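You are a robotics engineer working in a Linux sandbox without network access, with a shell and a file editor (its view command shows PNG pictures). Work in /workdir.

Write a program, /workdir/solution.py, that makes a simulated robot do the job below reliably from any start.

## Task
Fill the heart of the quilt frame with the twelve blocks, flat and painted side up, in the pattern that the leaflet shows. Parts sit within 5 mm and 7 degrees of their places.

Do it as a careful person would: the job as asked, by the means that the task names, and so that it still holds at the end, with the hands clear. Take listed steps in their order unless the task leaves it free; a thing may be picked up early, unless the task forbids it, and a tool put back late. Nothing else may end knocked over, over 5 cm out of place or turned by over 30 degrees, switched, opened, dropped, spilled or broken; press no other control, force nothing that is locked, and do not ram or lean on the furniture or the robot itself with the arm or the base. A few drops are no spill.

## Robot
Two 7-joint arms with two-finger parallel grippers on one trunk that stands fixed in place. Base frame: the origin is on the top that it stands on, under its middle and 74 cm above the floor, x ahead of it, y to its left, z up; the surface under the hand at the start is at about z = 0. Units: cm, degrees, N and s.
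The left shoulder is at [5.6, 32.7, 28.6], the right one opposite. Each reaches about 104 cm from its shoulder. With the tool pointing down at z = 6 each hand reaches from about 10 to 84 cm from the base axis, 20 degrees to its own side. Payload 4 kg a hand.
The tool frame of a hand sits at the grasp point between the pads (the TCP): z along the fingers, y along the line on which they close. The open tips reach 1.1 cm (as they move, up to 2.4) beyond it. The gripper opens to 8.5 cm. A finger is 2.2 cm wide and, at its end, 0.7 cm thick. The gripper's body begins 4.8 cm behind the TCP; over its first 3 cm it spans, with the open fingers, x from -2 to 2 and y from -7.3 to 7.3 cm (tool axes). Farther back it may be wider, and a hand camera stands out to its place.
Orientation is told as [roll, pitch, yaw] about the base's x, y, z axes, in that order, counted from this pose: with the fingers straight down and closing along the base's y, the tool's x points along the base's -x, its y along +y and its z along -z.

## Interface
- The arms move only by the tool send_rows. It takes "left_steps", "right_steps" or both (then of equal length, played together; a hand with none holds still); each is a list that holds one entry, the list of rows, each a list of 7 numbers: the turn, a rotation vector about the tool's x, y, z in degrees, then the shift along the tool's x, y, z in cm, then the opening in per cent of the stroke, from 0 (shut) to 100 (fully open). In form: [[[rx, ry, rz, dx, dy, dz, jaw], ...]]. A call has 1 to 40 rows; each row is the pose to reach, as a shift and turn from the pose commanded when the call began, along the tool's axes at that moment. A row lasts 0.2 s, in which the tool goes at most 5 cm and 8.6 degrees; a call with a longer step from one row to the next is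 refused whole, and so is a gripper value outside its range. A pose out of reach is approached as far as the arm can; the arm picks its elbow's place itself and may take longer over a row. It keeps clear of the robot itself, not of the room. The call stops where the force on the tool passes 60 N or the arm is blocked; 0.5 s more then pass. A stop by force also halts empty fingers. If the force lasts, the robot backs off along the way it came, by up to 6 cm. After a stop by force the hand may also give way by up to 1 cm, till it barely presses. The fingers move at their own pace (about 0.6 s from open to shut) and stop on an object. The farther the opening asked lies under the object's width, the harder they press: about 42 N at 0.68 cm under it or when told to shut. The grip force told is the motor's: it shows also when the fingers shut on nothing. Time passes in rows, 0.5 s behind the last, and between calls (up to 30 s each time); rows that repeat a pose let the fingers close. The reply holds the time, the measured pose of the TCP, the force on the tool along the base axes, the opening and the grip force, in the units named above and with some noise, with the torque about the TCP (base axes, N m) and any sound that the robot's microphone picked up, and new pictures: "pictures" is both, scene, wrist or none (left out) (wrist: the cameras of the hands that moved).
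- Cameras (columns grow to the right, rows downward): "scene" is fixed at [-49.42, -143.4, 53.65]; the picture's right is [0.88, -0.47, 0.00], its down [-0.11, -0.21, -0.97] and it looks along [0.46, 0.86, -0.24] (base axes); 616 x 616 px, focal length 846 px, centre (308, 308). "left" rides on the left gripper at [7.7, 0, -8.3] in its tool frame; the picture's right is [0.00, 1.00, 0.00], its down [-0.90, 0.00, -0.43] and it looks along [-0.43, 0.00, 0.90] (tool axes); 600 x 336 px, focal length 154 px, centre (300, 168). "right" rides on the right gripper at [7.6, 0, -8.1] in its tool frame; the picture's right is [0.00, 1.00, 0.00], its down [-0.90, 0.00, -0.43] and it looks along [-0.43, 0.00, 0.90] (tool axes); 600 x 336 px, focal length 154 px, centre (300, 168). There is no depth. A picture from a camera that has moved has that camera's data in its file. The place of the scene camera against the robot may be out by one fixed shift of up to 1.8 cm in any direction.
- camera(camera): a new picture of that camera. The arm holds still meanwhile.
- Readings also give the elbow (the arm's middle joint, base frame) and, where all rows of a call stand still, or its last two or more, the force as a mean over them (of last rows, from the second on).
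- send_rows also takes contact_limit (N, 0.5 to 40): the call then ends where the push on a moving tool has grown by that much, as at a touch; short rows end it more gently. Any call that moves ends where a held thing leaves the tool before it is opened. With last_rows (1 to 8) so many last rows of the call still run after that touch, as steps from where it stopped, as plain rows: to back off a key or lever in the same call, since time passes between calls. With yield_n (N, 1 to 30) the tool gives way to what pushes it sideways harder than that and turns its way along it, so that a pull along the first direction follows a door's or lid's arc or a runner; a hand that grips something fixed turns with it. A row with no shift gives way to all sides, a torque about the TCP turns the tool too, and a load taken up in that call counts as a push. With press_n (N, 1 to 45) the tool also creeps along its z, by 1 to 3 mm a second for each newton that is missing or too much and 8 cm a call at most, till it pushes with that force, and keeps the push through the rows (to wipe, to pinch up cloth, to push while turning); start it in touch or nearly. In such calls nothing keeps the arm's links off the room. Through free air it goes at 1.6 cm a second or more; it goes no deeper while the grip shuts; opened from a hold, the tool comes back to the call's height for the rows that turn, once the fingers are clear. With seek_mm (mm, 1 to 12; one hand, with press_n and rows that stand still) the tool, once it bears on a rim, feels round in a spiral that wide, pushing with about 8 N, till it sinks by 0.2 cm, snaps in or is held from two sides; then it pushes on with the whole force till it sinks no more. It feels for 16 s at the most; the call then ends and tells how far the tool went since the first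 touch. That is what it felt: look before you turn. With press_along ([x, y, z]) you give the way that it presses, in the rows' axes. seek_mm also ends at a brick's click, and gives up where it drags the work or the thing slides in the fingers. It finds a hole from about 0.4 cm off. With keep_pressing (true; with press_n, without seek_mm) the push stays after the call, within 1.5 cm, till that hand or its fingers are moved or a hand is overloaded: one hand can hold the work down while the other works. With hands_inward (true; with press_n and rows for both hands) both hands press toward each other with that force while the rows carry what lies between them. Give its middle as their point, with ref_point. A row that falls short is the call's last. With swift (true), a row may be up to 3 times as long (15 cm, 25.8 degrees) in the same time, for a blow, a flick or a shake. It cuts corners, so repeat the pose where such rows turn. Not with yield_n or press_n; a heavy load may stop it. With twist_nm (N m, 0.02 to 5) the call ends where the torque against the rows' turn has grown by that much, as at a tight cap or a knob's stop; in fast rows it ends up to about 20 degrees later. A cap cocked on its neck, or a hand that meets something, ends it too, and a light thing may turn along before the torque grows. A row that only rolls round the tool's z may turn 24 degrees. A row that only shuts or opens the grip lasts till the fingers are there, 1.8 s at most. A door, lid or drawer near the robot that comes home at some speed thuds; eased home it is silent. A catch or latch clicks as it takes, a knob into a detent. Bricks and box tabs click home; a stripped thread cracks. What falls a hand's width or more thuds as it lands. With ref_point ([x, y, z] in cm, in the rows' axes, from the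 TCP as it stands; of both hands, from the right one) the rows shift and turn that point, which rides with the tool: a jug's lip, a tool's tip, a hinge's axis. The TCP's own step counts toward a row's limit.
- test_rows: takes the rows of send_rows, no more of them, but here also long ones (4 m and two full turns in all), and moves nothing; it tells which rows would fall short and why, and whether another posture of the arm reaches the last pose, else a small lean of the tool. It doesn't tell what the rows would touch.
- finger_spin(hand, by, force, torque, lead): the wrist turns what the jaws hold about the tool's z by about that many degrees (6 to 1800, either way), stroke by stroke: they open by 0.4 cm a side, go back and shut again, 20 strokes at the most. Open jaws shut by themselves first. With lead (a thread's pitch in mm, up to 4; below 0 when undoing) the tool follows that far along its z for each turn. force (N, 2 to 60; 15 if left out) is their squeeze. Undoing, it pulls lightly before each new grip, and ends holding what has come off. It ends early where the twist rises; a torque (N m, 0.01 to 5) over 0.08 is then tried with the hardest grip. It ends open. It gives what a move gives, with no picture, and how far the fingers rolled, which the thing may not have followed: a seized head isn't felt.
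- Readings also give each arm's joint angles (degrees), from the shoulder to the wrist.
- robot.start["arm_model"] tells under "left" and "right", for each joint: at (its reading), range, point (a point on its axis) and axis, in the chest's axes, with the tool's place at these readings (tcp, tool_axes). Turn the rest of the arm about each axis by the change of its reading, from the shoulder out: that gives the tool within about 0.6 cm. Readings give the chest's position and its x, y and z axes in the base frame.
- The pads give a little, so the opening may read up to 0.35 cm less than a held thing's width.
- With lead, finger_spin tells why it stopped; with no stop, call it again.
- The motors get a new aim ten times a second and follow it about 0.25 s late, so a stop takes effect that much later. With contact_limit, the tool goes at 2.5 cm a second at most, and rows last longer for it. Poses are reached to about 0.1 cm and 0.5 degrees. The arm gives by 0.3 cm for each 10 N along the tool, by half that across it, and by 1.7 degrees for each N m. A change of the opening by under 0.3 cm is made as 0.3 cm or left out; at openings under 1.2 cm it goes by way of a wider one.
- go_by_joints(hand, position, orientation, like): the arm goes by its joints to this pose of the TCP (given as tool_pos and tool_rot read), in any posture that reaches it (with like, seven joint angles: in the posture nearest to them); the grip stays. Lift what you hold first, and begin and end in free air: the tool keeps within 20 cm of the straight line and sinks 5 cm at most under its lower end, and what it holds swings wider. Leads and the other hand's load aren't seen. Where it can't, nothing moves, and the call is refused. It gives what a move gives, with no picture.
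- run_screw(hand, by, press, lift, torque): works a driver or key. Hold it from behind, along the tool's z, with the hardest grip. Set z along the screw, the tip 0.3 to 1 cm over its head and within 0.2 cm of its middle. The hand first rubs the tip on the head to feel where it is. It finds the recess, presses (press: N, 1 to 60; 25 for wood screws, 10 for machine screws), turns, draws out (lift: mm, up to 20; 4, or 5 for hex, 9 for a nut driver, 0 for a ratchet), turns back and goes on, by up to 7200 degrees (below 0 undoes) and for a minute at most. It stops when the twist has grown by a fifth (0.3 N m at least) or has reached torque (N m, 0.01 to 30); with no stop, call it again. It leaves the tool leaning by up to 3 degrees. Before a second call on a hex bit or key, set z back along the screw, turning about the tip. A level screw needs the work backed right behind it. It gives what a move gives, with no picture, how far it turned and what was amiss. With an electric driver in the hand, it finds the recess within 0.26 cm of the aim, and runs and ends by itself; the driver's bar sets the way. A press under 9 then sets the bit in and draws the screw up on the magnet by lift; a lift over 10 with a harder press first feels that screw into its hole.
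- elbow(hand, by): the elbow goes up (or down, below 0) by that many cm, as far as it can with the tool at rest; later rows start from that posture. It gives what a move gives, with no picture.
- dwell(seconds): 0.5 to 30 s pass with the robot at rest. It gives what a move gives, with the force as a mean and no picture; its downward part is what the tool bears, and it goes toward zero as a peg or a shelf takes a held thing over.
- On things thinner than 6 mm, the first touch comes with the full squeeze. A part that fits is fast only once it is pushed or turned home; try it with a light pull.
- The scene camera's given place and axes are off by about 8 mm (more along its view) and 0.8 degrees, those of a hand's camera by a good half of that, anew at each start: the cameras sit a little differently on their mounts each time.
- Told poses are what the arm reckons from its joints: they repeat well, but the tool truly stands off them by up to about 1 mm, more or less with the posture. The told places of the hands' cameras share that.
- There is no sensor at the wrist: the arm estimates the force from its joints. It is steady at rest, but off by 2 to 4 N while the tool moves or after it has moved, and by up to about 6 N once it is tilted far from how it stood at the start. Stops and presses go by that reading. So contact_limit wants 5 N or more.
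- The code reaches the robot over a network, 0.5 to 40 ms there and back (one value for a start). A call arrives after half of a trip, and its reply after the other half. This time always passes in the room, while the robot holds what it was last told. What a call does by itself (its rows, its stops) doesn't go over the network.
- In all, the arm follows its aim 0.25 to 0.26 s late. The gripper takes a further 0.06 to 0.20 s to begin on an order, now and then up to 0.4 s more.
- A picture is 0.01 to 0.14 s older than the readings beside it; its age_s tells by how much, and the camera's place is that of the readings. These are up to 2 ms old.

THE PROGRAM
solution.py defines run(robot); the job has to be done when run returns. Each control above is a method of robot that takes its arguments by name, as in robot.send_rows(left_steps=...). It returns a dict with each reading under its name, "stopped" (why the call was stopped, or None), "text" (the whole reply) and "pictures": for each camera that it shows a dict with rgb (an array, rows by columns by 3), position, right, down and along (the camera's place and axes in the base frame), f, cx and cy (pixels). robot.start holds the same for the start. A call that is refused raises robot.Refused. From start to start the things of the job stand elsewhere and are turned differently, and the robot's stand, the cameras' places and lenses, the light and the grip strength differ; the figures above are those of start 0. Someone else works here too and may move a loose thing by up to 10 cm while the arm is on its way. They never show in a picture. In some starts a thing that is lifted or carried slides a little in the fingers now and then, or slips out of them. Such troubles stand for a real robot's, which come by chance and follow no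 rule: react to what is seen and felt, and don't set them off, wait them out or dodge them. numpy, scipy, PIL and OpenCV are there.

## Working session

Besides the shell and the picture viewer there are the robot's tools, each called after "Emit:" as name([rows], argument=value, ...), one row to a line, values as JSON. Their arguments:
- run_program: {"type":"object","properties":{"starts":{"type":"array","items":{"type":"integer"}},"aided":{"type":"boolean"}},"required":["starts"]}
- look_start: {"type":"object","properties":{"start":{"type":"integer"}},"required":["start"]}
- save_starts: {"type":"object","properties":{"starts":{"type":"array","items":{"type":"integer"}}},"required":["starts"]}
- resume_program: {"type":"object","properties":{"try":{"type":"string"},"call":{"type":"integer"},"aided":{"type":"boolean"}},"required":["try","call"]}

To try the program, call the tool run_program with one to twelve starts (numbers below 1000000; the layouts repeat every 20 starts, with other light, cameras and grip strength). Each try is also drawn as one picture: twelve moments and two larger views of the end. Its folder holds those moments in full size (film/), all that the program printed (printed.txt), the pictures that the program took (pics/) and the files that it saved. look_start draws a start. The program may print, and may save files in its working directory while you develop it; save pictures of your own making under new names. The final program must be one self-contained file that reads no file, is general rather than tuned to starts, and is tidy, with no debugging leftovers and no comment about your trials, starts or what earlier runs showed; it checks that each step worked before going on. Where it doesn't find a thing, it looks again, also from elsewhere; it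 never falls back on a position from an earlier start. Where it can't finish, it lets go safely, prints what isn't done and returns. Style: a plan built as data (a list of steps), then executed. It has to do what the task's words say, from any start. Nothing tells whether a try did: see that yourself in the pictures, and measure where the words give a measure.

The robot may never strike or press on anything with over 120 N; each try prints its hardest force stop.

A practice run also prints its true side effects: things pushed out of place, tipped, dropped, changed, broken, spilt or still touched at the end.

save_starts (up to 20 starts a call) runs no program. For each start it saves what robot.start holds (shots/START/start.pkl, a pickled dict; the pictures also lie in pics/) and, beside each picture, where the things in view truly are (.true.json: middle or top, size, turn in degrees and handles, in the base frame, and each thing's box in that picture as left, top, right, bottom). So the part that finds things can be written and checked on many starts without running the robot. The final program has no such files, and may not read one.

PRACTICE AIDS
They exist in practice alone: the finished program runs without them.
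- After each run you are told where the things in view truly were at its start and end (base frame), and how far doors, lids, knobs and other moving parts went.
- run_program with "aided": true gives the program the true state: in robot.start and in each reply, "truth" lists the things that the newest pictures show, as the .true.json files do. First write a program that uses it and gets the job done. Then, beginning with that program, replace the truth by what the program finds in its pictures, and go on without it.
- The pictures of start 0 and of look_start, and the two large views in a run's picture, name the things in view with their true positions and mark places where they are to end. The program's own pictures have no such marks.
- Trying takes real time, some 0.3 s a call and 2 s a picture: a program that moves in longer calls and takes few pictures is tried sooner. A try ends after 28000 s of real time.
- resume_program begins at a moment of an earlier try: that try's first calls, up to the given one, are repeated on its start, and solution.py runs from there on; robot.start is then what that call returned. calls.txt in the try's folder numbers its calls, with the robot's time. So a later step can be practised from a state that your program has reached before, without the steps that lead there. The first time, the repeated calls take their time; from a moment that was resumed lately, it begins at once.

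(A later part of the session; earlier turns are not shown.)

```bash
cd /workdir && ls && wc -l src/* && cat build.sh && cat src/a_base.py src/b_parts.py
```

```text
build.sh
mont.py
motion0.py
pics
runs
shots
solution.py
src
start0
tmp
   87 src/a_base.py
  108 src/b_parts.py
  312 src/c_vision.py
  103 src/d_arm.py
  216 src/e_motion.py
   91 src/f_grips.py
  445 src/g_job.py
   56 src/kin.py
   31 src/z_dev.py
 1449 total
#!/bin/bash
# dev build: with tracing; "final": without
cd /workdir
if [ "$1" = final ]; then cat src/[a-h]_*.py | grep -v '^ *trace(' > solution.py
else cat src/[a-h]_*.py src/z_dev.py > solution.py; fi
python3 -c "import ast;ast.parse(open('solution.py').read())"
import itertools
from dataclasses import dataclass, field

import cv2
import numpy as np
from scipy.ndimage import map_coordinates
from scipy.spatial.distance import cdist
from scipy.spatial.transform import Rotation

# ---------------------------------------------------------------- geometry (cm, degrees, 4 x 4 poses)

DOWN = np.diag([-1.0, 1.0, -1.0, 1.0])


class Trouble(Exception):
    """A step did not work; the message says what was seen or felt."""


class NoWay(Trouble):
    """An arm can't get there; nothing was touched."""


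def unit(vectors):
    return vectors / np.linalg.norm(vectors, axis=-1, keepdims=True)


def pose(x=0.0, y=0.0, z=0.0, roll=0.0, pitch=0.0, yaw=0.0):
    result = np.eye(4)
    result[:3, :3] = Rotation.from_euler("xyz", [roll, pitch, yaw], degrees=True).as_matrix()
    result[:3, 3] = x, y, z
    return result


def numbers(place):
    """The inverse of pose: x, y, z, roll, pitch, yaw."""
    return np.r_[place[:3, 3], Rotation.from_matrix(place[:3, :3]).as_euler("xyz", degrees=True)]


def between(first, second):
    """The second pose in the axes of the first."""
    return np.linalg.solve(first, second)


def carried(place, points):
    return points @ place[:3, :3].T + place[:3, 3]


def raised(points, z):
    return np.concatenate([points, np.full((*np.shape(points)[:-1], 1), z)], -1)


def normals_of(outline):
    """The outward normals of the sides of an anticlockwise outline."""
    return unit(np.roll(outline, -1, 0) - outline) @ [[0, -1], [1, 0]]


def grown(outline, by):
    normals = normals_of(outline)
    before = np.roll(normals, 1, 0)
    return outline + by * (normals + before) / (1 + (normals * before).sum(1, keepdims=True))


def separation(outline, other, shifts=np.zeros((1, 2))):
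    """The gap between two convex outlines, below zero where they overlap, for each shift of the first."""
    axes = np.r_[normals_of(other), -normals_of(outline)]
    return ((outline @ axes.T).min(0) - (other @ axes.T).max(0) + shifts @ axes.T).max(1)


def rectangle(half_x, half_y):
    return np.array([(-1, -1), (1, -1), (1, 1), (-1, 1)]) * [half_x, half_y]


def prism(outline, low, high):
    return np.r_[raised(outline, low), raised(outline, high)]


def solve(misses, spread):
    """The parameters, each about its spread or less, that make the misses small; outliers count little."""
    spread = np.array(spread, float)
    values = np.zeros(len(spread))
    for tolerance in (30, 8, 3, 1.5, 1, 1):
        miss = misses(values)
        rates = np.stack([(misses(values + step) - miss) * 1e4 for step in np.eye(len(values)) * 1e-4], 1)
        weighted = rates.T / (1 + (miss / tolerance) ** 2)
        firmness = weighted @ rates + np.diag(spread ** -2)
        values -= np.linalg.solve(firmness, weighted @ miss + values / spread ** 2)
    return values, np.sqrt(np.diag(np.linalg.inv(firmness)))


# ---------------------------------------------------------------- the blocks, the frame and the leaflet's pattern

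GRID = 2.4          # the pattern's unit
PLAY = 0.06         # blocks are this much smaller than the pattern at each side, the recess is as much larger
THICK = 1.8         # of a block
RIM, FLOOR = 3.5, 2.65
# The leaflet's steps, as corners on the grid from the heart's tip; a piece off the middle line has a mirror image.
LEAFLET_STEPS = [
    ("pink", "long wedge", [(0, 0), (4, 4), (2, 4), (0, 2)]),
    ("red", "square", [(0, 2), (1, 3), (0, 4), (-1, 3)]),
    ("white", "square", [(0, 4), (1, 3), (2, 4), (1, 5)]),
    ("red", "square", [(0, 4), (1, 5), (0, 6), (-1, 5)]),
    ("teal", "wide slant", [(2, 4), (4, 4), (2, 6), (0, 6)]),
    ("red", "short wedge", [(4, 4), (4, 6), (3, 7), (2, 6)]),
    ("pink", "slim slant", [(0, 6), (2, 6), (3, 7), (1, 7)]),
]


def in_frame(corners):
    return (np.array(corners, float) - [0, 3.5]) * GRID


HEART = grown(in_frame([(0, 0), (4, 4), (4, 6), (3, 7), (1, 7), (0, 6), (-1, 7), (-3, 7), (-4, 6), (-4, 4)]), PLAY)
BORDER = rectangle(12, 11)


def sides_of(outline, z=0.0):
    return raised(np.stack([outline, np.roll(outline, -1, 0)], 1), z)


def turned_to(outline, eye):
    """Which sides of the outline have the eye on their outer side."""
    return ((eye[:2] - outline) * normals_of(outline)).sum(1) > 0


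@dataclass(eq=False)
class Kind:
    """A kind of block. Its origin is on the painted face, midway between the two long sides, which run along x."""
    name: str
    colour: str
    outline: np.ndarray

    @property
    def width(self):
        return np.ptp(self.outline[:, 1])

    @property
    def turns(self):
        """The turns that leave it looking the same."""
        return [turn for turn in (pose(yaw=yaw) for yaw in (0, 90, 180, 270)) if self.has(self.lying(turn))]

    @property
    def corners(self):
        return prism(self.outline, -THICK, 0)

    def has(self, outline):
        return cdist(outline, self.outline).min(1).max() < 0.01

    def lying(self, place):
        return carried(place, raised(self.outline, 0))[:, :2]

    def edges(self, eye):
        return sides_of(self.outline)


class FrameShape:
    """The frame. Its origin is under its middle, and the heart's tip points along -y."""
    corners = prism(BORDER, 0, RIM)
    turns = [np.eye(4)]

    @staticmethod
    def edges(eye):
        """Its clear edges: the border against the table, and the bare floor against the wall or the rim."""
        heart = sides_of(HEART, RIM)
        heart[~turned_to(HEART, eye), :, 2] = FLOOR
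        return np.r_[sides_of(BORDER, RIM)[~turned_to(BORDER, eye)], heart]


@dataclass(eq=False)
class Slot:
    name: str
    kind: Kind
    place: np.ndarray       # in the frame


def slots_of_pattern():
    slots = []
    for colour, name, corners in LEAFLET_STEPS:
        right = in_frame(corners)
        halves = {"middle": right} if right[:, 0].min() < 0 else {"right": right, "left": right[::-1] * [-1, 1]}
        for half, outline in halves.items():
            sides = np.roll(outline, -1, 0) - outline
            along = sides[np.argmax(np.linalg.norm(sides, axis=1))]
            turn = pose(yaw=np.degrees(np.arctan2(along[1], along[0])))
            outline = outline @ turn[:2, :2]
            middle = np.array([np.median(outline[:, 0]), outline[:, 1].mean()])
            outline = grown(outline - middle, -PLAY)
            known = [slot.kind for slot in slots if slot.kind.colour == colour and slot.kind.has(outline)]
            kind = known[0] if known else Kind(f"{colour} {name}", colour, outline)
            slots.append(Slot(f"{half} {colour} {name}", kind, turn @ pose(*middle, FLOOR + THICK)))
    return slots


SLOTS = slots_of_pattern()
KINDS = list(dict.fromkeys(slot.kind for slot in SLOTS))
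FRAME = FrameShape()
```

```bash
cd /workdir && cat src/c_vision.py
```

```text
# ---------------------------------------------------------------- pictures

# Colours as log(red / green) and log(blue / green), counted from the table's.
TINTS = [("table", 0.0, 0.0), ("grey", 0.09, 0.09), ("pink", 0.45, 0.24), ("red", 1.25, 0.26), ("red", 0.68, 0.08),
         ("teal", -0.53, 0.11), ("wood", 0.22, -0.15), ("brown", 0.5, -0.35)]
CELL = 0.4          # of the maps of the table
MAP = np.stack(np.meshgrid(np.arange(-12, 100, CELL), np.arange(-90, 120, CELL), indexing="ij"), -1)
BEARINGS = np.arange(0, 360, 3)
COMPASS = np.stack([np.cos(np.radians(BEARINGS)), np.sin(np.radians(BEARINGS))], 1)
EDGE_NOISE = 0.4    # pixels


def finger_shapes(opening):
    """The corners, in the tool's axes, of the parts of the hand that its own camera sees."""
    inner, tip = opening / 2, np.interp(opening, [0, 3.3, 5.6, 8.5], [2.39, 2.35, 2.25, 1.1])
    parts = [[(1.1, inner, tip), (1.1, inner + 0.8, tip), (1.1, inner + 1.3, tip - 3.8), (1.1, inner, tip - 3.8)],
             [(2.0, inner + 0.1, tip - 3.7), (2.0, inner + 1.5, tip - 3.7), (2.0, 2.2, -7.5), (2.0, 0.7, -7.5)],
             [(1.4, inner + 1.0, tip - 3.5), (1.4, inner + 3.0, tip - 4.2), (1.4, 7.3, -7.5), (1.4, 2.0, -7.5)],
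             [(2.6, 0.0, -4.9), (2.6, 3.0, -4.9), (2.6, 3.0, -7.5), (2.6, 0.0, -7.5)]]
    return [np.r_[part, part * [-1, 1, 1]] * [1, side, 1] for part in np.array(parts) for side in (-1, 1)]


def told_place(picture):
    place = pose(*picture["position"])
    place[:3, :3] = Rotation.from_matrix(np.stack([picture[axis] for axis in ("right", "down", "along")], 1)).as_matrix()
    return place


class Camera:
    """A hand's camera: its told place on the tool, how far it sits off that, and how it renders the table's green."""

    def __init__(self, mount):
        self.mount, self.error = mount, np.eye(4)
        self.calibrated = False
        self.green = None


class View:
    """One picture of a hand's camera."""

    def __init__(self, picture, camera, opening):
        self.camera, self.opening = camera, opening
        self.rgb = picture["rgb"].astype(np.float32)
        self.focal, self.centre = picture["f"], np.array([picture["cx"], picture["cy"]]) - 0.5
        self.told = told_place(picture)
        self.tool = self.told @ np.linalg.inv(camera.mount)
        self.colours = self.sort_colours()

    @property
    def eye(self):
        return self.told @ self.camera.error

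    def pixels(self, points, eye=None):
        local = carried(np.linalg.inv(self.eye if eye is None else eye), points)
        return local[..., :2] / np.maximum(local[..., 2:], 0.5) * self.focal + self.centre

    def ground(self, pixels, z):
        """Where the pixels' rays meet the level z."""
        rays = raised((pixels - self.centre) / self.focal, 1) @ self.eye[:3, :3].T
        return self.eye[:2, 3] + rays[..., :2] * (self.eye[2, 3] - z) / np.maximum(-rays[..., 2:], 0.01)

    def grain(self, point):
        """The size of a pixel at that point."""
        steps = self.pixels(point + np.eye(3)[:2] * 0.1) - self.pixels(point)
        return 0.1 / np.sqrt(max(abs(np.linalg.det(steps)), 1e-9))

    def sort_colours(self):
        shade = np.log(cv2.GaussianBlur(self.rgb, (0, 0), 0.7) + 4)
        light, tint = shade[..., 1], shade[..., [0, 2]] - shade[..., 1:2]
        if self.camera.green is None:
            rough = cv2.GaussianBlur(tint, (0, 0), 3)[:len(tint) // 2].reshape(-1, 2)
            rough = rough[(rough[:, 0] > -0.3) & (rough[:, 0] < 0.1) & (rough[:, 1] > -0.35)]
            self.camera.green = np.median(rough[rough.sum(1) < np.quantile(rough.sum(1), 0.2)], 0)
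        tint = tint - self.camera.green
        nearest = np.argmin([((tint - np.float32(entry[1:])) ** 2).sum(-1) for entry in TINTS], 0)
        names = np.array([entry[0] for entry in TINTS])[nearest]
        colours = {name: names == name for name, _, _ in TINTS}
        usual = np.median(light[colours["table"]]) if colours["table"].any() else np.median(light)
        colours["table"] &= (light > usual - 0.9) & (np.linalg.norm(tint, axis=-1) < 0.1)
        table = colours["table"].astype(np.float32)
        nearby = (cv2.blur(light * table, (41, 41)) + 0.01 * usual) / (cv2.blur(table, (41, 41)) + 0.01)
        colours["white"] = (light > nearby + 0.22) & (np.linalg.norm(tint - TINTS[1][1:], axis=-1) < 0.16)
        colours["dark"] = (light < usual - 0.5) & (colours["grey"] | colours["brown"])
        colours["paper"] = colours["grey"] & ~colours["dark"]
        return colours

    def hidden(self, bodies=(), margin=2):
        """The pixels that the hand or one of the convex bodies covers, and those at the picture's border."""
        mask = np.zeros(self.rgb.shape[:2], np.uint8)
        fingers = [carried(self.tool, shape) for shape in finger_shapes(self.opening)]
        for corners in [*fingers, *bodies]:
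            local = carried(np.linalg.inv(self.eye), corners)
            front, back = local[local[:, 2] >= 1], local[local[:, 2] < 1]
            cuts = [a + (b - a) * (a[2] - 1) / (a[2] - b[2]) for a in front for b in back]
            if len(front):
                outline = self.pixels(np.array([*front, *cuts]), np.eye(4))
                cv2.fillConvexPoly(mask, cv2.convexHull(np.round(outline).astype(np.int32)), 1)
        if not self.camera.calibrated:
            mask = cv2.dilate(mask, np.ones((25, 25), np.uint8))
        mask[[0, -1]] = mask[:, [0, -1]] = 1
        return cv2.dilate(mask, np.ones((2 * margin + 1,) * 2, np.uint8)) > 0

    def chart(self, colour, z, bodies=()):
        """A map of the level z: 1 where this picture shows the colour, -1 where it doesn't, 0 where it can't tell."""
        picture = np.where(self.colours[colour], 1, -1).astype(np.float32) * ~self.hidden(bodies)
        pixels = self.pixels(raised(MAP, z)).astype(np.float32)
        near = np.linalg.norm(MAP - self.eye[:2, 3], axis=-1) < 2.2 * (self.eye[2, 3] - z)
        return cv2.remap(picture, pixels[..., 0], pixels[..., 1], cv2.INTER_LINEAR) * near


@dataclass(eq=False)
class Edges:
    """Points on a thing's edges, in its own axes, with the pixels where a picture has them and the edges' normals."""
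    view: View
    points: np.ndarray
    pixels: np.ndarray
    normals: np.ndarray
    sought: int

    def misses(self, place, eye=None):
        return ((self.view.pixels(carried(place, self.points), eye) - self.pixels) * self.normals).sum(1) / EDGE_NOISE


def trace_edges(view, shape, place, hidden, reach):
    """Look for a shape's edges within reach pixels of where they are expected: the colour inside them ends there."""
    points, normals = [np.zeros((0, 3))], [np.zeros((0, 2))]
    for ends in shape.edges(between(place, view.eye)[:3, 3]):
        first, last = view.pixels(carried(place, ends))
        length = np.linalg.norm(last - first)
        if 7 < length < 1500:
            corner = max(3 / length, 0.35 / np.linalg.norm(ends[1] - ends[0]))
            points.append(ends[0] + np.linspace(corner, 1 - corner, int(length / 3))[:, None] * (ends[1] - ends[0]))
            normals.append(np.tile((last - first) / length @ [[0, 1], [-1, 0]], (len(points[-1]), 1)))
    points, normals = np.concatenate(points), np.concatenate(normals)
    pixels = view.pixels(carried(place, points))
    free = map_coordinates(hidden.astype(np.uint8), pixels.T[::-1], order=0, cval=1) == 0
    points, normals, pixels = points[free], normals[free], pixels[free]
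    across = np.arange(-reach - 2.5, reach + 2.6, 0.25)
    spots = (pixels[:, None, None] + across[:, None, None] * normals[:, None, None]
             + np.array([-1, 0, 1])[:, None] * normals[:, None, None, ::-1] * [1, -1])
    profiles = np.stack([map_coordinates(view.rgb[..., c], [spots[..., 1], spots[..., 0]], order=1, mode="nearest").mean(2)
                         for c in range(3)], -1)
    change = (profiles - profiles[:, :4].mean(1, keepdims=True)) @ np.array([[.3, .59, .11], [.3, -.3, 0], [0, -.15, .15]]).T
    departure = np.linalg.norm(change, axis=-1)
    slope, across = departure[:, 4:] - departure[:, :-4], across[2:-2]
    slope = slope * (abs(across) <= reach + 1.25)
    peak = np.argmax(slope * (abs(across) <= reach), 1)
    top = slope[np.arange(len(peak)), peak]
    weight = np.maximum(slope - 0.4 * top[:, None], 0) * (abs(across - across[peak, None]) <= 1.25) + 1e-9
    pixels = pixels + normals * (weight @ across / weight.sum(1))[:, None]
    clear = top > 3
    return Edges(view, points[clear], pixels[clear], normals[clear], len(points))


@dataclass(eq=False)
class Sighting:
    shape: object
    place: np.ndarray
    edges: Edges
    doubt: np.ndarray       # of x, y, z, roll, pitch and yaw, in the thing's axes

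    @property
    def grain(self):
        return self.edges.view.grain(self.place[:3, 3])

    @property
    def agreement(self):
        """The share of the edge points in sight that lie where they should."""
        return (abs(self.edges.misses(self.place)) < 2).sum() / max(self.edges.sought, 8)


def fit(view, shape, guess, spread, hidden, reaches=(3, 2, 1.5)):
    """Move a shape from the guess, by about the spread along and about its axes, till it matches the picture."""
    place = guess
    for reach in reaches:
        edges = trace_edges(view, shape, place, hidden, reach)
        change, doubt = solve(lambda values: edges.misses(guess @ pose(*values)), spread)
        place = guess @ pose(*change)
    return Sighting(shape, place, edges, doubt)


def centre_of(outline):
    moments = cv2.moments(outline.astype(np.float32))
    return np.array([moments["m10"], moments["m01"]]) / max(moments["m00"], 1e-6)


def match_outline(outline, colour):
    """The kind of block of that colour, with x, y and yaw, that is most like a convex outline, and how far it is off."""
    middle = centre_of(outline)
    extents = ((outline - middle) @ COMPASS.T).max(0)
    best = None
    for kind in (kind for kind in KINDS if kind.colour == colour):
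        own = centre_of(kind.outline)
        wanted = ((grown(kind.outline, -0.2) - own) @ COMPASS.T).max(0) + 0.2
        off = extents - np.array([np.roll(wanted, i) for i in range(len(BEARINGS))])
        costs = off.std(1) + 0.4 * abs(off.mean(1))
        yaw = BEARINGS[np.argmin(costs)]
        if best is None or costs.min() < best[0]:
            best = costs.min(), kind, middle - pose(yaw=yaw)[:2, :2] @ own, yaw
    return best


def find_blocks(view, bodies, z=THICK):
    """The blocks whose whole painted face shows at the level z, clear of the bodies."""
    hidden, found = view.hidden(bodies), []
    for colour in ("pink", "red", "teal", "white"):
        patches = cv2.morphologyEx(view.colours[colour].astype(np.uint8), cv2.MORPH_OPEN, np.ones((2, 2), np.uint8))
        for contour in cv2.findContours(patches, cv2.RETR_EXTERNAL, cv2.CHAIN_APPROX_NONE)[0]:
            contour = contour[:, 0]
            if cv2.contourArea(contour) < 35 or hidden[contour[:, 1], contour[:, 0]].mean() > 0.15:
                continue
            outline = cv2.convexHull(view.ground(contour - 0.5, z).astype(np.float32))[:, 0]
            off, kind, middle, yaw = match_outline(outline, colour)
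            grain = view.grain(np.r_[middle, z])
            if grain < 0.36 and off < 0.15 + 0.7 * grain:
                seen = fit(view, kind, pose(*middle, z, yaw=yaw), (0.3, 0.3, 0.02, 0.01, 0.01, 6), hidden, (2.5, 1.5))
                if seen.agreement > 0.65:
                    found.append(seen)
    return found


def best_match(chart, areas, yaws):
    """Where areas (outlines with weights, later ones on top) fit a map best: the score in cm2, x, y and yaw."""
    half = int(max(np.linalg.norm(outline, axis=1).max() for outline, _ in areas) / CELL) + 2
    best = (-np.inf,)
    for yaw in yaws:
        template = np.zeros((2 * half + 1,) * 2, np.float32)
        for outline, weight in areas:
            corners = outline @ pose(yaw=yaw)[:2, :2].T / CELL + half
            cv2.fillPoly(template, [np.round(corners[:, ::-1] * 16).astype(np.int32)], weight, shift=4)
        scores = cv2.filter2D(chart.astype(np.float32), -1, template, borderType=cv2.BORDER_CONSTANT)
        cell = np.unravel_index(np.argmax(scores), scores.shape)
        best = max(best, (scores[cell] * CELL ** 2, *MAP[cell], yaw))
    return best


def find_frame(views, bodies):
    """Roughly where the frame lies, by its dark top around the heart; None if the pictures don't show it."""
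    chart = np.clip(sum(view.chart("dark", RIM, bodies) for view in views), -1, 1)
    areas = [(grown(BORDER, 1.5), -1), (BORDER, 1), (HEART, -1)]
    _, _, _, yaw = best_match(chart, areas, range(0, 360, 10))
    score, x, y, yaw = best_match(chart, areas, range(yaw - 6, yaw + 7, 2))
    return pose(x, y, yaw=yaw) if score > 250 else None


def find_corner(views):
    """The x and y at which the table ends at the back wall and at the left wall."""
    table = np.any([view.chart("table", 0) > 0.5 for view in views], 0)
    table = cv2.morphologyEx(table.astype(np.uint8), cv2.MORPH_OPEN, np.ones((3, 3), np.uint8))
    corner = []
    for axis, places in enumerate((MAP[:, 0, 0], MAP[0, :, 1])):
        lengths = table.sum(1 - axis) * CELL
        corner.append(places[np.argmax(np.cumsum(np.minimum(lengths / 8, 1) - 0.4))] + CELL / 2)
    return np.array(corner)


SHEET_WIDTH, SHEET_HEIGHT, SHEET_LEAN, SHEET_DEPTH = 42.0, 26.5, 14.0, 19.3


def find_leaflets(views, corner):
    """The leaflets that stand facing the robot, by the white strips at their feet; each origin is the foot's middle."""
    chart = np.clip(sum(view.chart("paper", 0) for view in views), -1, 1)
    chart *= (MAP[..., 0] > 25) & (MAP[..., 0] < corner[0] - 8) & (MAP[..., 1] < corner[1] - 2)
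    half, found = SHEET_WIDTH / 2, []
    areas = [(rectangle(1.6, half + 3), -1), (rectangle(0.8, half) + [0.8, 0], 2)]
    for _ in range(2):
        score, x, y, yaw = best_match(chart, areas, range(-8, 9))
        if score > 50:
            found.append(pose(x, y, yaw=yaw))
            chart *= abs(MAP[..., 1] - y) > half + 6
    return found


def leaflet_corners(foot):
    profile = [(0, 0), (SHEET_LEAN, SHEET_HEIGHT), (SHEET_DEPTH, SHEET_HEIGHT), (SHEET_DEPTH, 0)]
    return carried(foot, np.array([(x, side * SHEET_WIDTH / 2, z) for x, z in profile for side in (-1, 1)]))


def gather(sightings, apart=2.2):
    """The sightings in groups, one for each thing, with the sharpest sighting first."""
    groups = []
    for seen in sorted(sightings, key=lambda seen: seen.grain):
        same = [group for group in groups if (group[0].shape is FRAME) == (seen.shape is FRAME)
                and np.linalg.norm(group[0].place[:2, 3] - seen.place[:2, 3]) < apart]
        if not same:
            groups.append([seen])
        elif same[0][0].shape is seen.shape:
            same[0].append(seen)
    return groups


def calibrate(camera, groups):
    """Find the camera's error with which its pictures agree on where the things lie; tell how sure that is."""
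    groups = [group for group in groups if len(group) > 1 or group[0].shape is FRAME]
    starts, terms = [], []
    for i, group in enumerate(groups):
        x, y, _, _, _, yaw = numbers(group[0].place)
        starts.append(pose(x, y, 0 if group[0].shape is FRAME else THICK, yaw=yaw))
        for seen in group:
            turn = max(seen.shape.turns, key=lambda turn: np.trace(between(starts[i] @ turn, seen.place)))
            terms.append((i, turn, seen.edges))

    def misses(values):
        error = pose(*values[:6])
        places = [start @ pose(x, y, yaw=yaw) for start, (x, y, yaw) in zip(starts, values[6:].reshape(-1, 3))]
        return np.concatenate([np.zeros(0)] + [edges.misses(places[i] @ turn, edges.view.told @ error) for i, turn, edges in terms])

    values, doubt = solve(misses, [1] * 6 + [3, 3, 10] * len(groups))
    camera.error = pose(*values[:6])
    return doubt[:6]
```

```bash
cd /workdir && cat src/d_arm.py src/e_motion.py
```

```text
# ---------------------------------------------------------------- the arms

FINGERTIP = 2.35    # beyond the TCP, at the openings used here
# Balls that cover an arm: (from joint, to joint, share of the way, shift along the first joint's axis, radius).
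LINK_BALLS = np.array(
    [(1, 3, 0.0, s, 5.0) for s in (-2.3, 2.3)] + [(1, 3, t, 0, r) for t, r in ((.2, 5.8), (.35, 5.2), (.5, 4.9), (.65, 5.2), (.8, 5.8))]
    + [(3, 5, 0.0, s, 5.0) for s in (-2.3, 2.3)] + [(3, 5, t, 0, r) for t, r in ((.25, 5.5), (.45, 4.7), (.63, 4.1), (.8, 4.4))]
    + [(5, 6, 0.0, s, 4.1) for s in (-1.8, 1.8)])
# Balls that cover a hand, its camera and its half-open fingers: tool x, y, z and radius.
HAND_BALLS = np.array(
    [(0, 0, -26, 4.5), (0, 0, -22, 4.1), (0, 0, -18, 4.1), (0, 0, -14.5, 4.1), (0, 0, -11, 4.1), (-4, 0, -10, 2.3)]
    + [(x, side * y, z, r) for side in (-1, 1) for x, y, z, r in (
        (8.2, 1.0, -9.7, 2.4), (5.5, 3.0, -15.1, 2.4), (0, 4.2, -7.0, 2.4), (0, 4.4, -3.5, 2.3))]
    + [(x, side * y, z, r) for side in (-1, 1) for x, y, z, r in ((0, 3.2, -0.6, 1.4), (0, 2.5, 1.3, 1.1))])
RADII = np.r_[LINK_BALLS[:, 4], HAND_BALLS[:, 3]]
UPPER_ARM, BEYOND_FOREARM, BUT_FINGERS = slice(7), slice(13, None), slice(-8)


def twists(matrices):
    """The z, y, z Euler angles of rotation matrices, with the middle one positive."""
    m = matrices
    return np.stack([np.arctan2(m[:, 1, 2], m[:, 0, 2]), np.arccos(np.clip(m[:, 2, 2], -1, 1)),
                     np.arctan2(m[:, 2, 1], -m[:, 2, 0])], 1)


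class Chain:
    """The kinematics of one arm, for many postures at once."""

    def __init__(self, model, chest):
        self.at = np.array(model["at"], float)
        self.low, self.high = np.array(model["range"], float).T
        self.points = np.array(model["point"]) + chest
        self.axes = unit(np.array(model["axis"], float))
        self.cross = np.array([np.cross(np.eye(3), axis) for axis in self.axes])
        self.tool = pose(*(np.array(model["tcp"]) + chest))
        self.tool[:3, :3] = Rotation.from_matrix(np.array(model["tool_axes"]).T).as_matrix()
        upright, points, axes = (part[0] for part in self.forward(np.zeros(7)))
        self.upright = upright[:3, :3]
        self.signs = np.sign(axes[:, 1] + axes[:, 2])
        self.shoulder = np.r_[points[0, :2], points[1, 2]]
        self.upper, self.fore, self.hand = np.diff([*points[[1, 3, 5], 2], upright[2, 3]])
        self.column = np.array([(*self.shoulder[:2], z, 5.2) for z in np.linspace(1, self.shoulder[2] - 5, 6)])

    def forward(self, joints):
        """Tool poses, and a point on each joint's axis with that axis."""
        angle = np.radians(np.atleast_2d(joints) - self.at)[:, :, None, None]
        turns = np.eye(3) + np.sin(angle) * self.cross + (1 - np.cos(angle)) * (self.cross @ self.cross)
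        moved = np.tile(np.eye(4), (len(angle), 1, 1))
        points, axes = [], []
        for i in range(7):
            points.append(moved[:, :3, :3] @ self.points[i] + moved[:, :3, 3])
            axes.append(moved[:, :3, :3] @ self.axes[i])
            moved[:, :3, :3] = moved[:, :3, :3] @ turns[:, i]
            moved[:, :3, 3] = points[-1] - moved[:, :3, :3] @ self.points[i]
        return moved @ self.tool, np.stack(points, 1), np.stack(axes, 1)

    def follow(self, joints, goals):
        """The nearest postures that reach the goals, as rows would find them, and which of them do."""
        joints = np.array(joints, float, ndmin=2)
        for _ in range(5):
            tools, points, axes = self.forward(joints)
            miss = np.c_[goals[..., :3, 3] - tools[:, :3, 3],
                         15 * np.cross(tools[:, :3, :3], goals[..., :3, :3], axis=-2).sum(2)]
            rates = np.concatenate([np.cross(axes, tools[:, None, :3, 3] - points), 30 * axes], 2)
            step = rates @ np.linalg.solve(rates.transpose(0, 2, 1) @ rates + 0.05 * np.eye(6), miss[:, :, None])
            joints += np.clip(np.degrees(step[:, :, 0]), -20, 20)
        return joints, np.linalg.norm(miss, axis=1) < 0.05

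    def postures(self, goals, swivels=range(-90, 91, 15)):
        """Postures for each goal, with the elbow swung to either side: the goals' indices and the joints."""
        goals = np.reshape(goals, (-1, 4, 4))
        wrist = goals[:, :3, 3] - self.hand * goals[:, :3, 2] - self.shoulder
        cosine = ((wrist ** 2).sum(1) - self.upper ** 2 - self.fore ** 2) / (2 * self.upper * self.fore)
        which = np.repeat(np.flatnonzero(abs(cosine) < 0.97), len(swivels))
        swivel = np.radians(np.resize(swivels, len(which)))[:, None]
        bend, ahead = np.arccos(cosine[which])[:, None], unit(wrist[which])
        aside = unit(np.cross([0, 0, 1], ahead))
        hinge = np.cos(swivel) * aside + np.sin(swivel) * np.cross(ahead, aside)
        rise = np.arctan2(self.fore * np.sin(bend), self.upper + self.fore * np.cos(bend))
        links = [np.cos(a) * ahead + np.sin(a) * np.cross(ahead, hinge) for a in (rise, rise - bend)]
        upper, fore = (np.stack([np.cross(hinge, link), hinge, link], 2) for link in links)
        angles = np.degrees(np.c_[twists(upper), bend, twists(fore.transpose(0, 2, 1) @ goals[which, :3, :3] @ self.upright.T)])
        angles = np.r_[angles, angles * [1, -1, 1, 1, 1, 1, 1] + [180, 0, 180, 0, 0, 0, 0]]
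        which, joints = np.tile(which, 2), (angles * self.signs + 180) % 360 - 180
        keep = self.slack(joints) > 0
        joints, reached = self.follow(joints[keep], goals[which[keep]])
        reached &= self.slack(joints) > 3
        return which[keep][reached], joints[reached]

    def slack(self, joints):
        """How far the postures are from the nearest joint limit."""
        return np.minimum(joints - self.low, self.high - joints).min(-1)

    def balls(self, joints):
        """The centres of the balls that cover the arm in each posture, and the tool's poses."""
        tools, points, axes = self.forward(joints)
        first, second = LINK_BALLS[:, :2].T.astype(int)
        share, shift = LINK_BALLS[:, 2:3], LINK_BALLS[:, 3:4]
        links = points[:, first] * (1 - share) + points[:, second] * share + axes[:, first] * shift
        hand = HAND_BALLS[:, :3] @ tools[:, :3, :3].transpose(0, 2, 1) + tools[:, None, :3, 3]
        return np.concatenate([links, hand], 1), tools


def box_distance(points, middle, half):
    beyond = abs(points - middle) - half
    return np.linalg.norm(np.maximum(beyond, 0), axis=-1) + np.minimum(beyond.max(-1), 0)


def ball_distance(centres, balls):
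    """From each centre to the nearest surface of the balls (x, y, z, radius)."""
    return (cdist(centres.reshape(-1, 3), balls[:, :3]) - balls[:, 3]).min(1).reshape(centres.shape[:-1])


class Room:
    """The things that the arms have to keep clear of, as the pictures show them."""
    # The rail on the left wall and its two pegs, as boxes (middle, half sizes) from the table's corner.
    RAIL = [((-50, -1, 46), (31, 1, 4.3)), ((-28.6, -5, 46.3), (1.4, 5.5, 1.3)), ((-70.8, -5, 46.3), (1.8, 6, 1.5))]
    MAST_FOOT = ((-1, 0, 5), (9.5, 4.6, 5.5))
    MAST = np.array([(-0.33 * up, 0, 10 + up, 3.0) for up in range(0, 80, 4)])
    CLUTTER = 2.6       # no loose thing on the table is higher

    def __init__(self):
        self.corner, self.leaflets, self.frame = None, [], None
        self.doubt = 1.0

    def bodies(self):
        """The convex things that can hide a block."""
        frame = [] if self.frame is None else [carried(self.frame, FRAME.corners)]
        return frame + [leaflet_corners(foot) for foot in self.leaflets]

    def distance(self, points):
        """To the walls, the rail, the leaflets and the robot's mast."""
        distances = [(self.corner - points[..., :2]).min(-1)]
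        distances += [box_distance(points - np.r_[self.corner, 0], *box) for box in self.RAIL]
        for foot in self.leaflets:
            x, y, z = np.moveaxis(carried(np.linalg.inv(foot), points), -1, 0)
            face = (z * SHEET_LEAN - x * SHEET_HEIGHT) / np.hypot(SHEET_LEAN, SHEET_HEIGHT)
            beyond = np.stack([np.max([face, z - SHEET_HEIGHT, x - SHEET_DEPTH], 0), abs(y) - SHEET_WIDTH / 2], -1)
            distances.append(np.linalg.norm(np.maximum(beyond, 0), axis=-1) + np.minimum(beyond.max(-1), 0))
        return np.min([np.min(distances, 0) - self.doubt, box_distance(points, *self.MAST_FOOT),
                       ball_distance(points, self.MAST)], 0)

    def height(self, points):
        """Over the things that lie on the table."""
        height = points[..., 2] - self.CLUTTER
        if self.frame is None:
            return height
        return np.minimum(height, box_distance(carried(np.linalg.inv(self.frame), points), 0, [*BORDER[2], RIM]))


MARGIN = 2.0        # to everything, on the way
CRUISE = 5.1        # the hand and its load stay above this level on the way
EFFORT = np.array([1, 1, 0.7, 0.8, 0.4, 0.5, 0.25])


def effort(first, second):
    return np.linalg.norm((first - second) * EFFORT, axis=-1)


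def lifted(place, by):
    return pose(z=by) @ place


class Arm:
    """One arm with its hand and camera: where it may go, and the calls that take it there."""

    def __init__(self, robot, side, room):
        self.robot, self.side, self.room = robot, side, room
        self.chain = Chain(robot.start["arm_model"][side], np.array(robot.start["chest position"]))
        self.other = None
        self.load = None        # the kind of block in the fingers and its pose in the tool's axes
        self.jaw = 100.0
        self.note(robot.start)
        self.camera = Camera(between(self.tool, told_place(robot.start["pictures"][side])))
        self.first_view = View(robot.start["pictures"][side], self.camera, self.opening)
        spots = itertools.product(range(12, 50, 10), range(-72, 80, 12), (13, 25))
        self.stops = self.chain.postures([pose(*spot) @ DOWN for spot in spots], range(-75, 76, 25))[1]

    def note(self, reply):
        self.joints = np.array(reply[f"{self.side}_joint angles"], float)
        self.tool = pose(*reply[f"{self.side}_tool_pos"], *reply[f"{self.side}_tool_rot"]) @ DOWN
        self.opening = reply[f"{self.side}_gripper_width"]
        return reply

    def look(self):
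        view = View(self.robot.camera(camera=self.side)["pictures"][self.side], self.camera, self.opening)
        self.tool = view.tool
        return view

    def body(self):
        return np.c_[self.chain.balls(self.joints)[0][0], RADII]

    def clearance(self, joints, other_stays=True):
        """For each posture: the least gap to anything, and the lowest level of the fingers and their load."""
        centres, tools = self.chain.balls(joints)
        others = np.r_[self.other.chain.column, self.other.body()[:None if other_stays else 2]]
        gaps = np.minimum(self.room.distance(centres), ball_distance(centres, others) - 1.5) - RADII
        gaps[:, BUT_FINGERS] = np.minimum(gaps, self.room.height(centres) - RADII)[:, BUT_FINGERS]
        hand = centres[:, BEYOND_FOREARM]
        to_upper_arm = (np.linalg.norm(hand[:, :, None] - centres[:, None, UPPER_ARM], axis=-1) - RADII[UPPER_ARM]).min(2)
        own = np.minimum(ball_distance(hand, self.chain.column), to_upper_arm) - RADII[BEYOND_FOREARM]
        ends = raised(rectangle(1.1, 3.2), FINGERTIP)
        if self.load:
            ends = np.r_[ends, carried(self.load[1], self.load[0].corners)]
        ends = ends @ tools[:, :3, :3].transpose(0, 2, 1) + tools[:, None, :3, 3]
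        return np.c_[gaps, own, self.room.distance(ends)].min(1), ends[..., 2].min(1)

    def options(self, goals, *onward):
        """The postures at the goals from which rows get on to the onward poses: each one's goal, joints and cost."""
        which, joints = self.chain.postures(goals)
        gap, slack, later = self.clearance(joints, False)[0], self.chain.slack(joints), joints
        for poses in onward:
            later, reached = self.chain.follow(later, np.reshape(poses, (-1, 4, 4))[which])
            gap = np.where(reached, np.minimum(gap, self.clearance(later, False)[0]), -1)
            slack = np.minimum(slack, self.chain.slack(later))
        sideways = np.minimum(abs(joints[:, 2]), 180 - abs(joints[:, 2])) * abs(np.sin(np.radians(joints[:, 1])))
        cost = 14 * np.maximum(3.5 - gap, 0) ** 2 + 0.4 * np.maximum(18 - slack, 0) ** 2 + 0.3 * sideways
        good = (gap > 0.6) & (slack > 5)
        return which[good], joints[good], cost[good]

    def route(self, goal):
        """Postures between which the joints can go straight to the goal, or None."""
        start = self.joints
        end_gaps, end_levels = self.clearance(np.array([start, goal]))

        def passable(firsts, lasts):
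            firsts, lasts = np.broadcast_arrays(np.atleast_2d(firsts), lasts)
            counts = (effort(firsts, lasts) / 2).astype(int) + 2
            joints = np.concatenate([np.linspace(a, b, n) for a, b, n in zip(firsts, lasts, counts)])
            gap, level = self.clearance(joints)
            wanted = np.minimum(MARGIN, (end_gaps + 0.03 * effort(joints[:, None], np.array([start, goal]))).min(1))
            fine = (gap > wanted - 0.2) & (level > min(CRUISE, end_levels.min() - 0.1))
            return np.logical_and.reduceat(fine, np.cumsum(counts) - counts)

        def first_passable(ways):
            ways = ways[np.argsort(effort(ways[:, 1:], ways[:, :-1]).sum(1))]
            for some in np.split(ways[:600], range(20, min(len(ways), 600), 20)):
                for leg in range(ways.shape[1] - 1):
                    some = some[passable(some[:, leg], some[:, leg + 1])] if len(some) else some
                if len(some):
                    return list(some[0, 1:])
            return None

        def free_stops(near, spin):
            tool = self.chain.forward(near)[0][0]
            shifts = itertools.product((-6, 0), (-6, 0, 6), (0, 3, 9))
            beside, reached = self.chain.follow(np.tile(near, (18, 1)), np.array([pose(*shift) @ tool for shift in shifts]))
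            stops = np.r_[beside[reached], np.c_[self.stops[:, :6], np.full(len(self.stops), spin)]]
            return stops[(self.clearance(stops)[0] > MARGIN) & (self.chain.slack(stops) > 3)]

        if passable(start, goal)[0]:
            return [goal]
        outs, ins = free_stops(start, start[6]), free_stops(goal, goal[6])
        singles = np.r_[outs, ins, free_stops((start + goal) / 2, (start[6] + goal[6]) / 2)]
        single = first_passable(np.array([(start, stop, goal) for stop in singles]).reshape(-1, 3, 7))
        outs, ins = (stops[np.argsort(effort(stops, end))[:150]] for stops, end in ((outs, start), (ins, goal)))
        if single and effort(np.array([start, goal]), single[0]).sum() < 1.3 * effort(start, goal) + 20:
            return single
        if len(outs) and len(ins):
            pairs = itertools.product(outs[passable(start, outs)], ins[passable(goal, ins)])
            double = first_passable(np.array([(start, *pair, goal) for pair in pairs]).reshape(-1, 4, 7))
            ways = [way for way in (single, double) if way]
            return min(ways, key=lambda way: effort(np.array([start, *way[:-1]]), way).sum(), default=None)
        return single

    def make_way(self, postures):
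        """Move aside if the other arm needs the room to go through these postures."""
        passing = np.concatenate([np.linspace(a, b, 8) for a, b in zip(postures, postures[1:])])
        needed = np.concatenate([np.c_[centres, RADII] for centres in self.other.chain.balls(passing)[0]])
        if (ball_distance(self.body()[2:, :3], needed) - RADII[2:]).min() > 8:
            return
        stops = np.c_[self.stops[:, :6], np.full(len(self.stops), self.joints[6])]
        gap = self.clearance(stops)[0]
        stops, gap = stops[gap > MARGIN], gap[gap > MARGIN]
        apart = (ball_distance(self.chain.balls(stops)[0][:, 2:], needed) - RADII[2:]).min(1)
        costs = effort(stops, self.joints) + 3 * np.maximum(15 - apart, 0) ** 2 + 10 * np.maximum(4 - gap, 0)
        for stop in stops[np.argsort(costs)[:6]]:
            way = self.route(stop)
            if way:
                return self.pass_through(way)

    def travel(self, goal, afterwards=()):
        """Go to a posture through free air; the other arm makes way for that and for the postures afterwards."""
        self.other.make_way([self.joints, goal, *afterwards])
        way = self.route(goal)
        if not way:
            raise NoWay(f"the {self.side} arm finds no free way")
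        self.pass_through(way)

    def pass_through(self, way):
        for joints in way:
            if effort(joints, self.joints) > 0.5:
                goal = numbers(self.chain.forward(joints)[0][0] @ DOWN).tolist()
                try:
                    reply = self.robot.go_by_joints(hand=self.side, position=goal[:3], orientation=goal[3:], like=joints.tolist())
                except self.robot.Refused as refusal:
                    raise NoWay(f"the {self.side} arm refuses the way: {refusal}") from None
                if self.note(reply)["stopped"]:
                    raise Trouble(reply["stopped"])

    def steer(self, *goals, step=2.0, rest=0, **limits):
        """Take the tool along straight lines through the goals; tell why it stopped early, or None."""
        rows, last = [], np.zeros(6)
        for goal in goals or [self.tool]:
            move = between(self.tool, goal)
            row = np.r_[Rotation.from_matrix(move[:3, :3]).as_rotvec(degrees=True), move[:3, 3]]
            count = int(max(np.linalg.norm((row - last)[:3]) / 5, np.linalg.norm((row - last)[3:]) / step)) + 1
            rows += list(np.linspace(last, row, count + 1)[1:])
            last = row
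        rows = [[*row.tolist(), self.jaw] for row in rows + [last] * rest]
        return self.note(self.robot.send_rows(**{f"{self.side}_steps": [rows]}, **limits))["stopped"]

    def set_opening(self, opening):
        """Open or shut the fingers where the hand stands."""
        self.jaw = float(np.clip(opening / 0.0852, 0, 100))
        rows = [[0.0] * 6 + [self.jaw]] * 4
        return self.note(self.robot.send_rows(**{f"{self.side}_steps": [rows]}))["stopped"]
```

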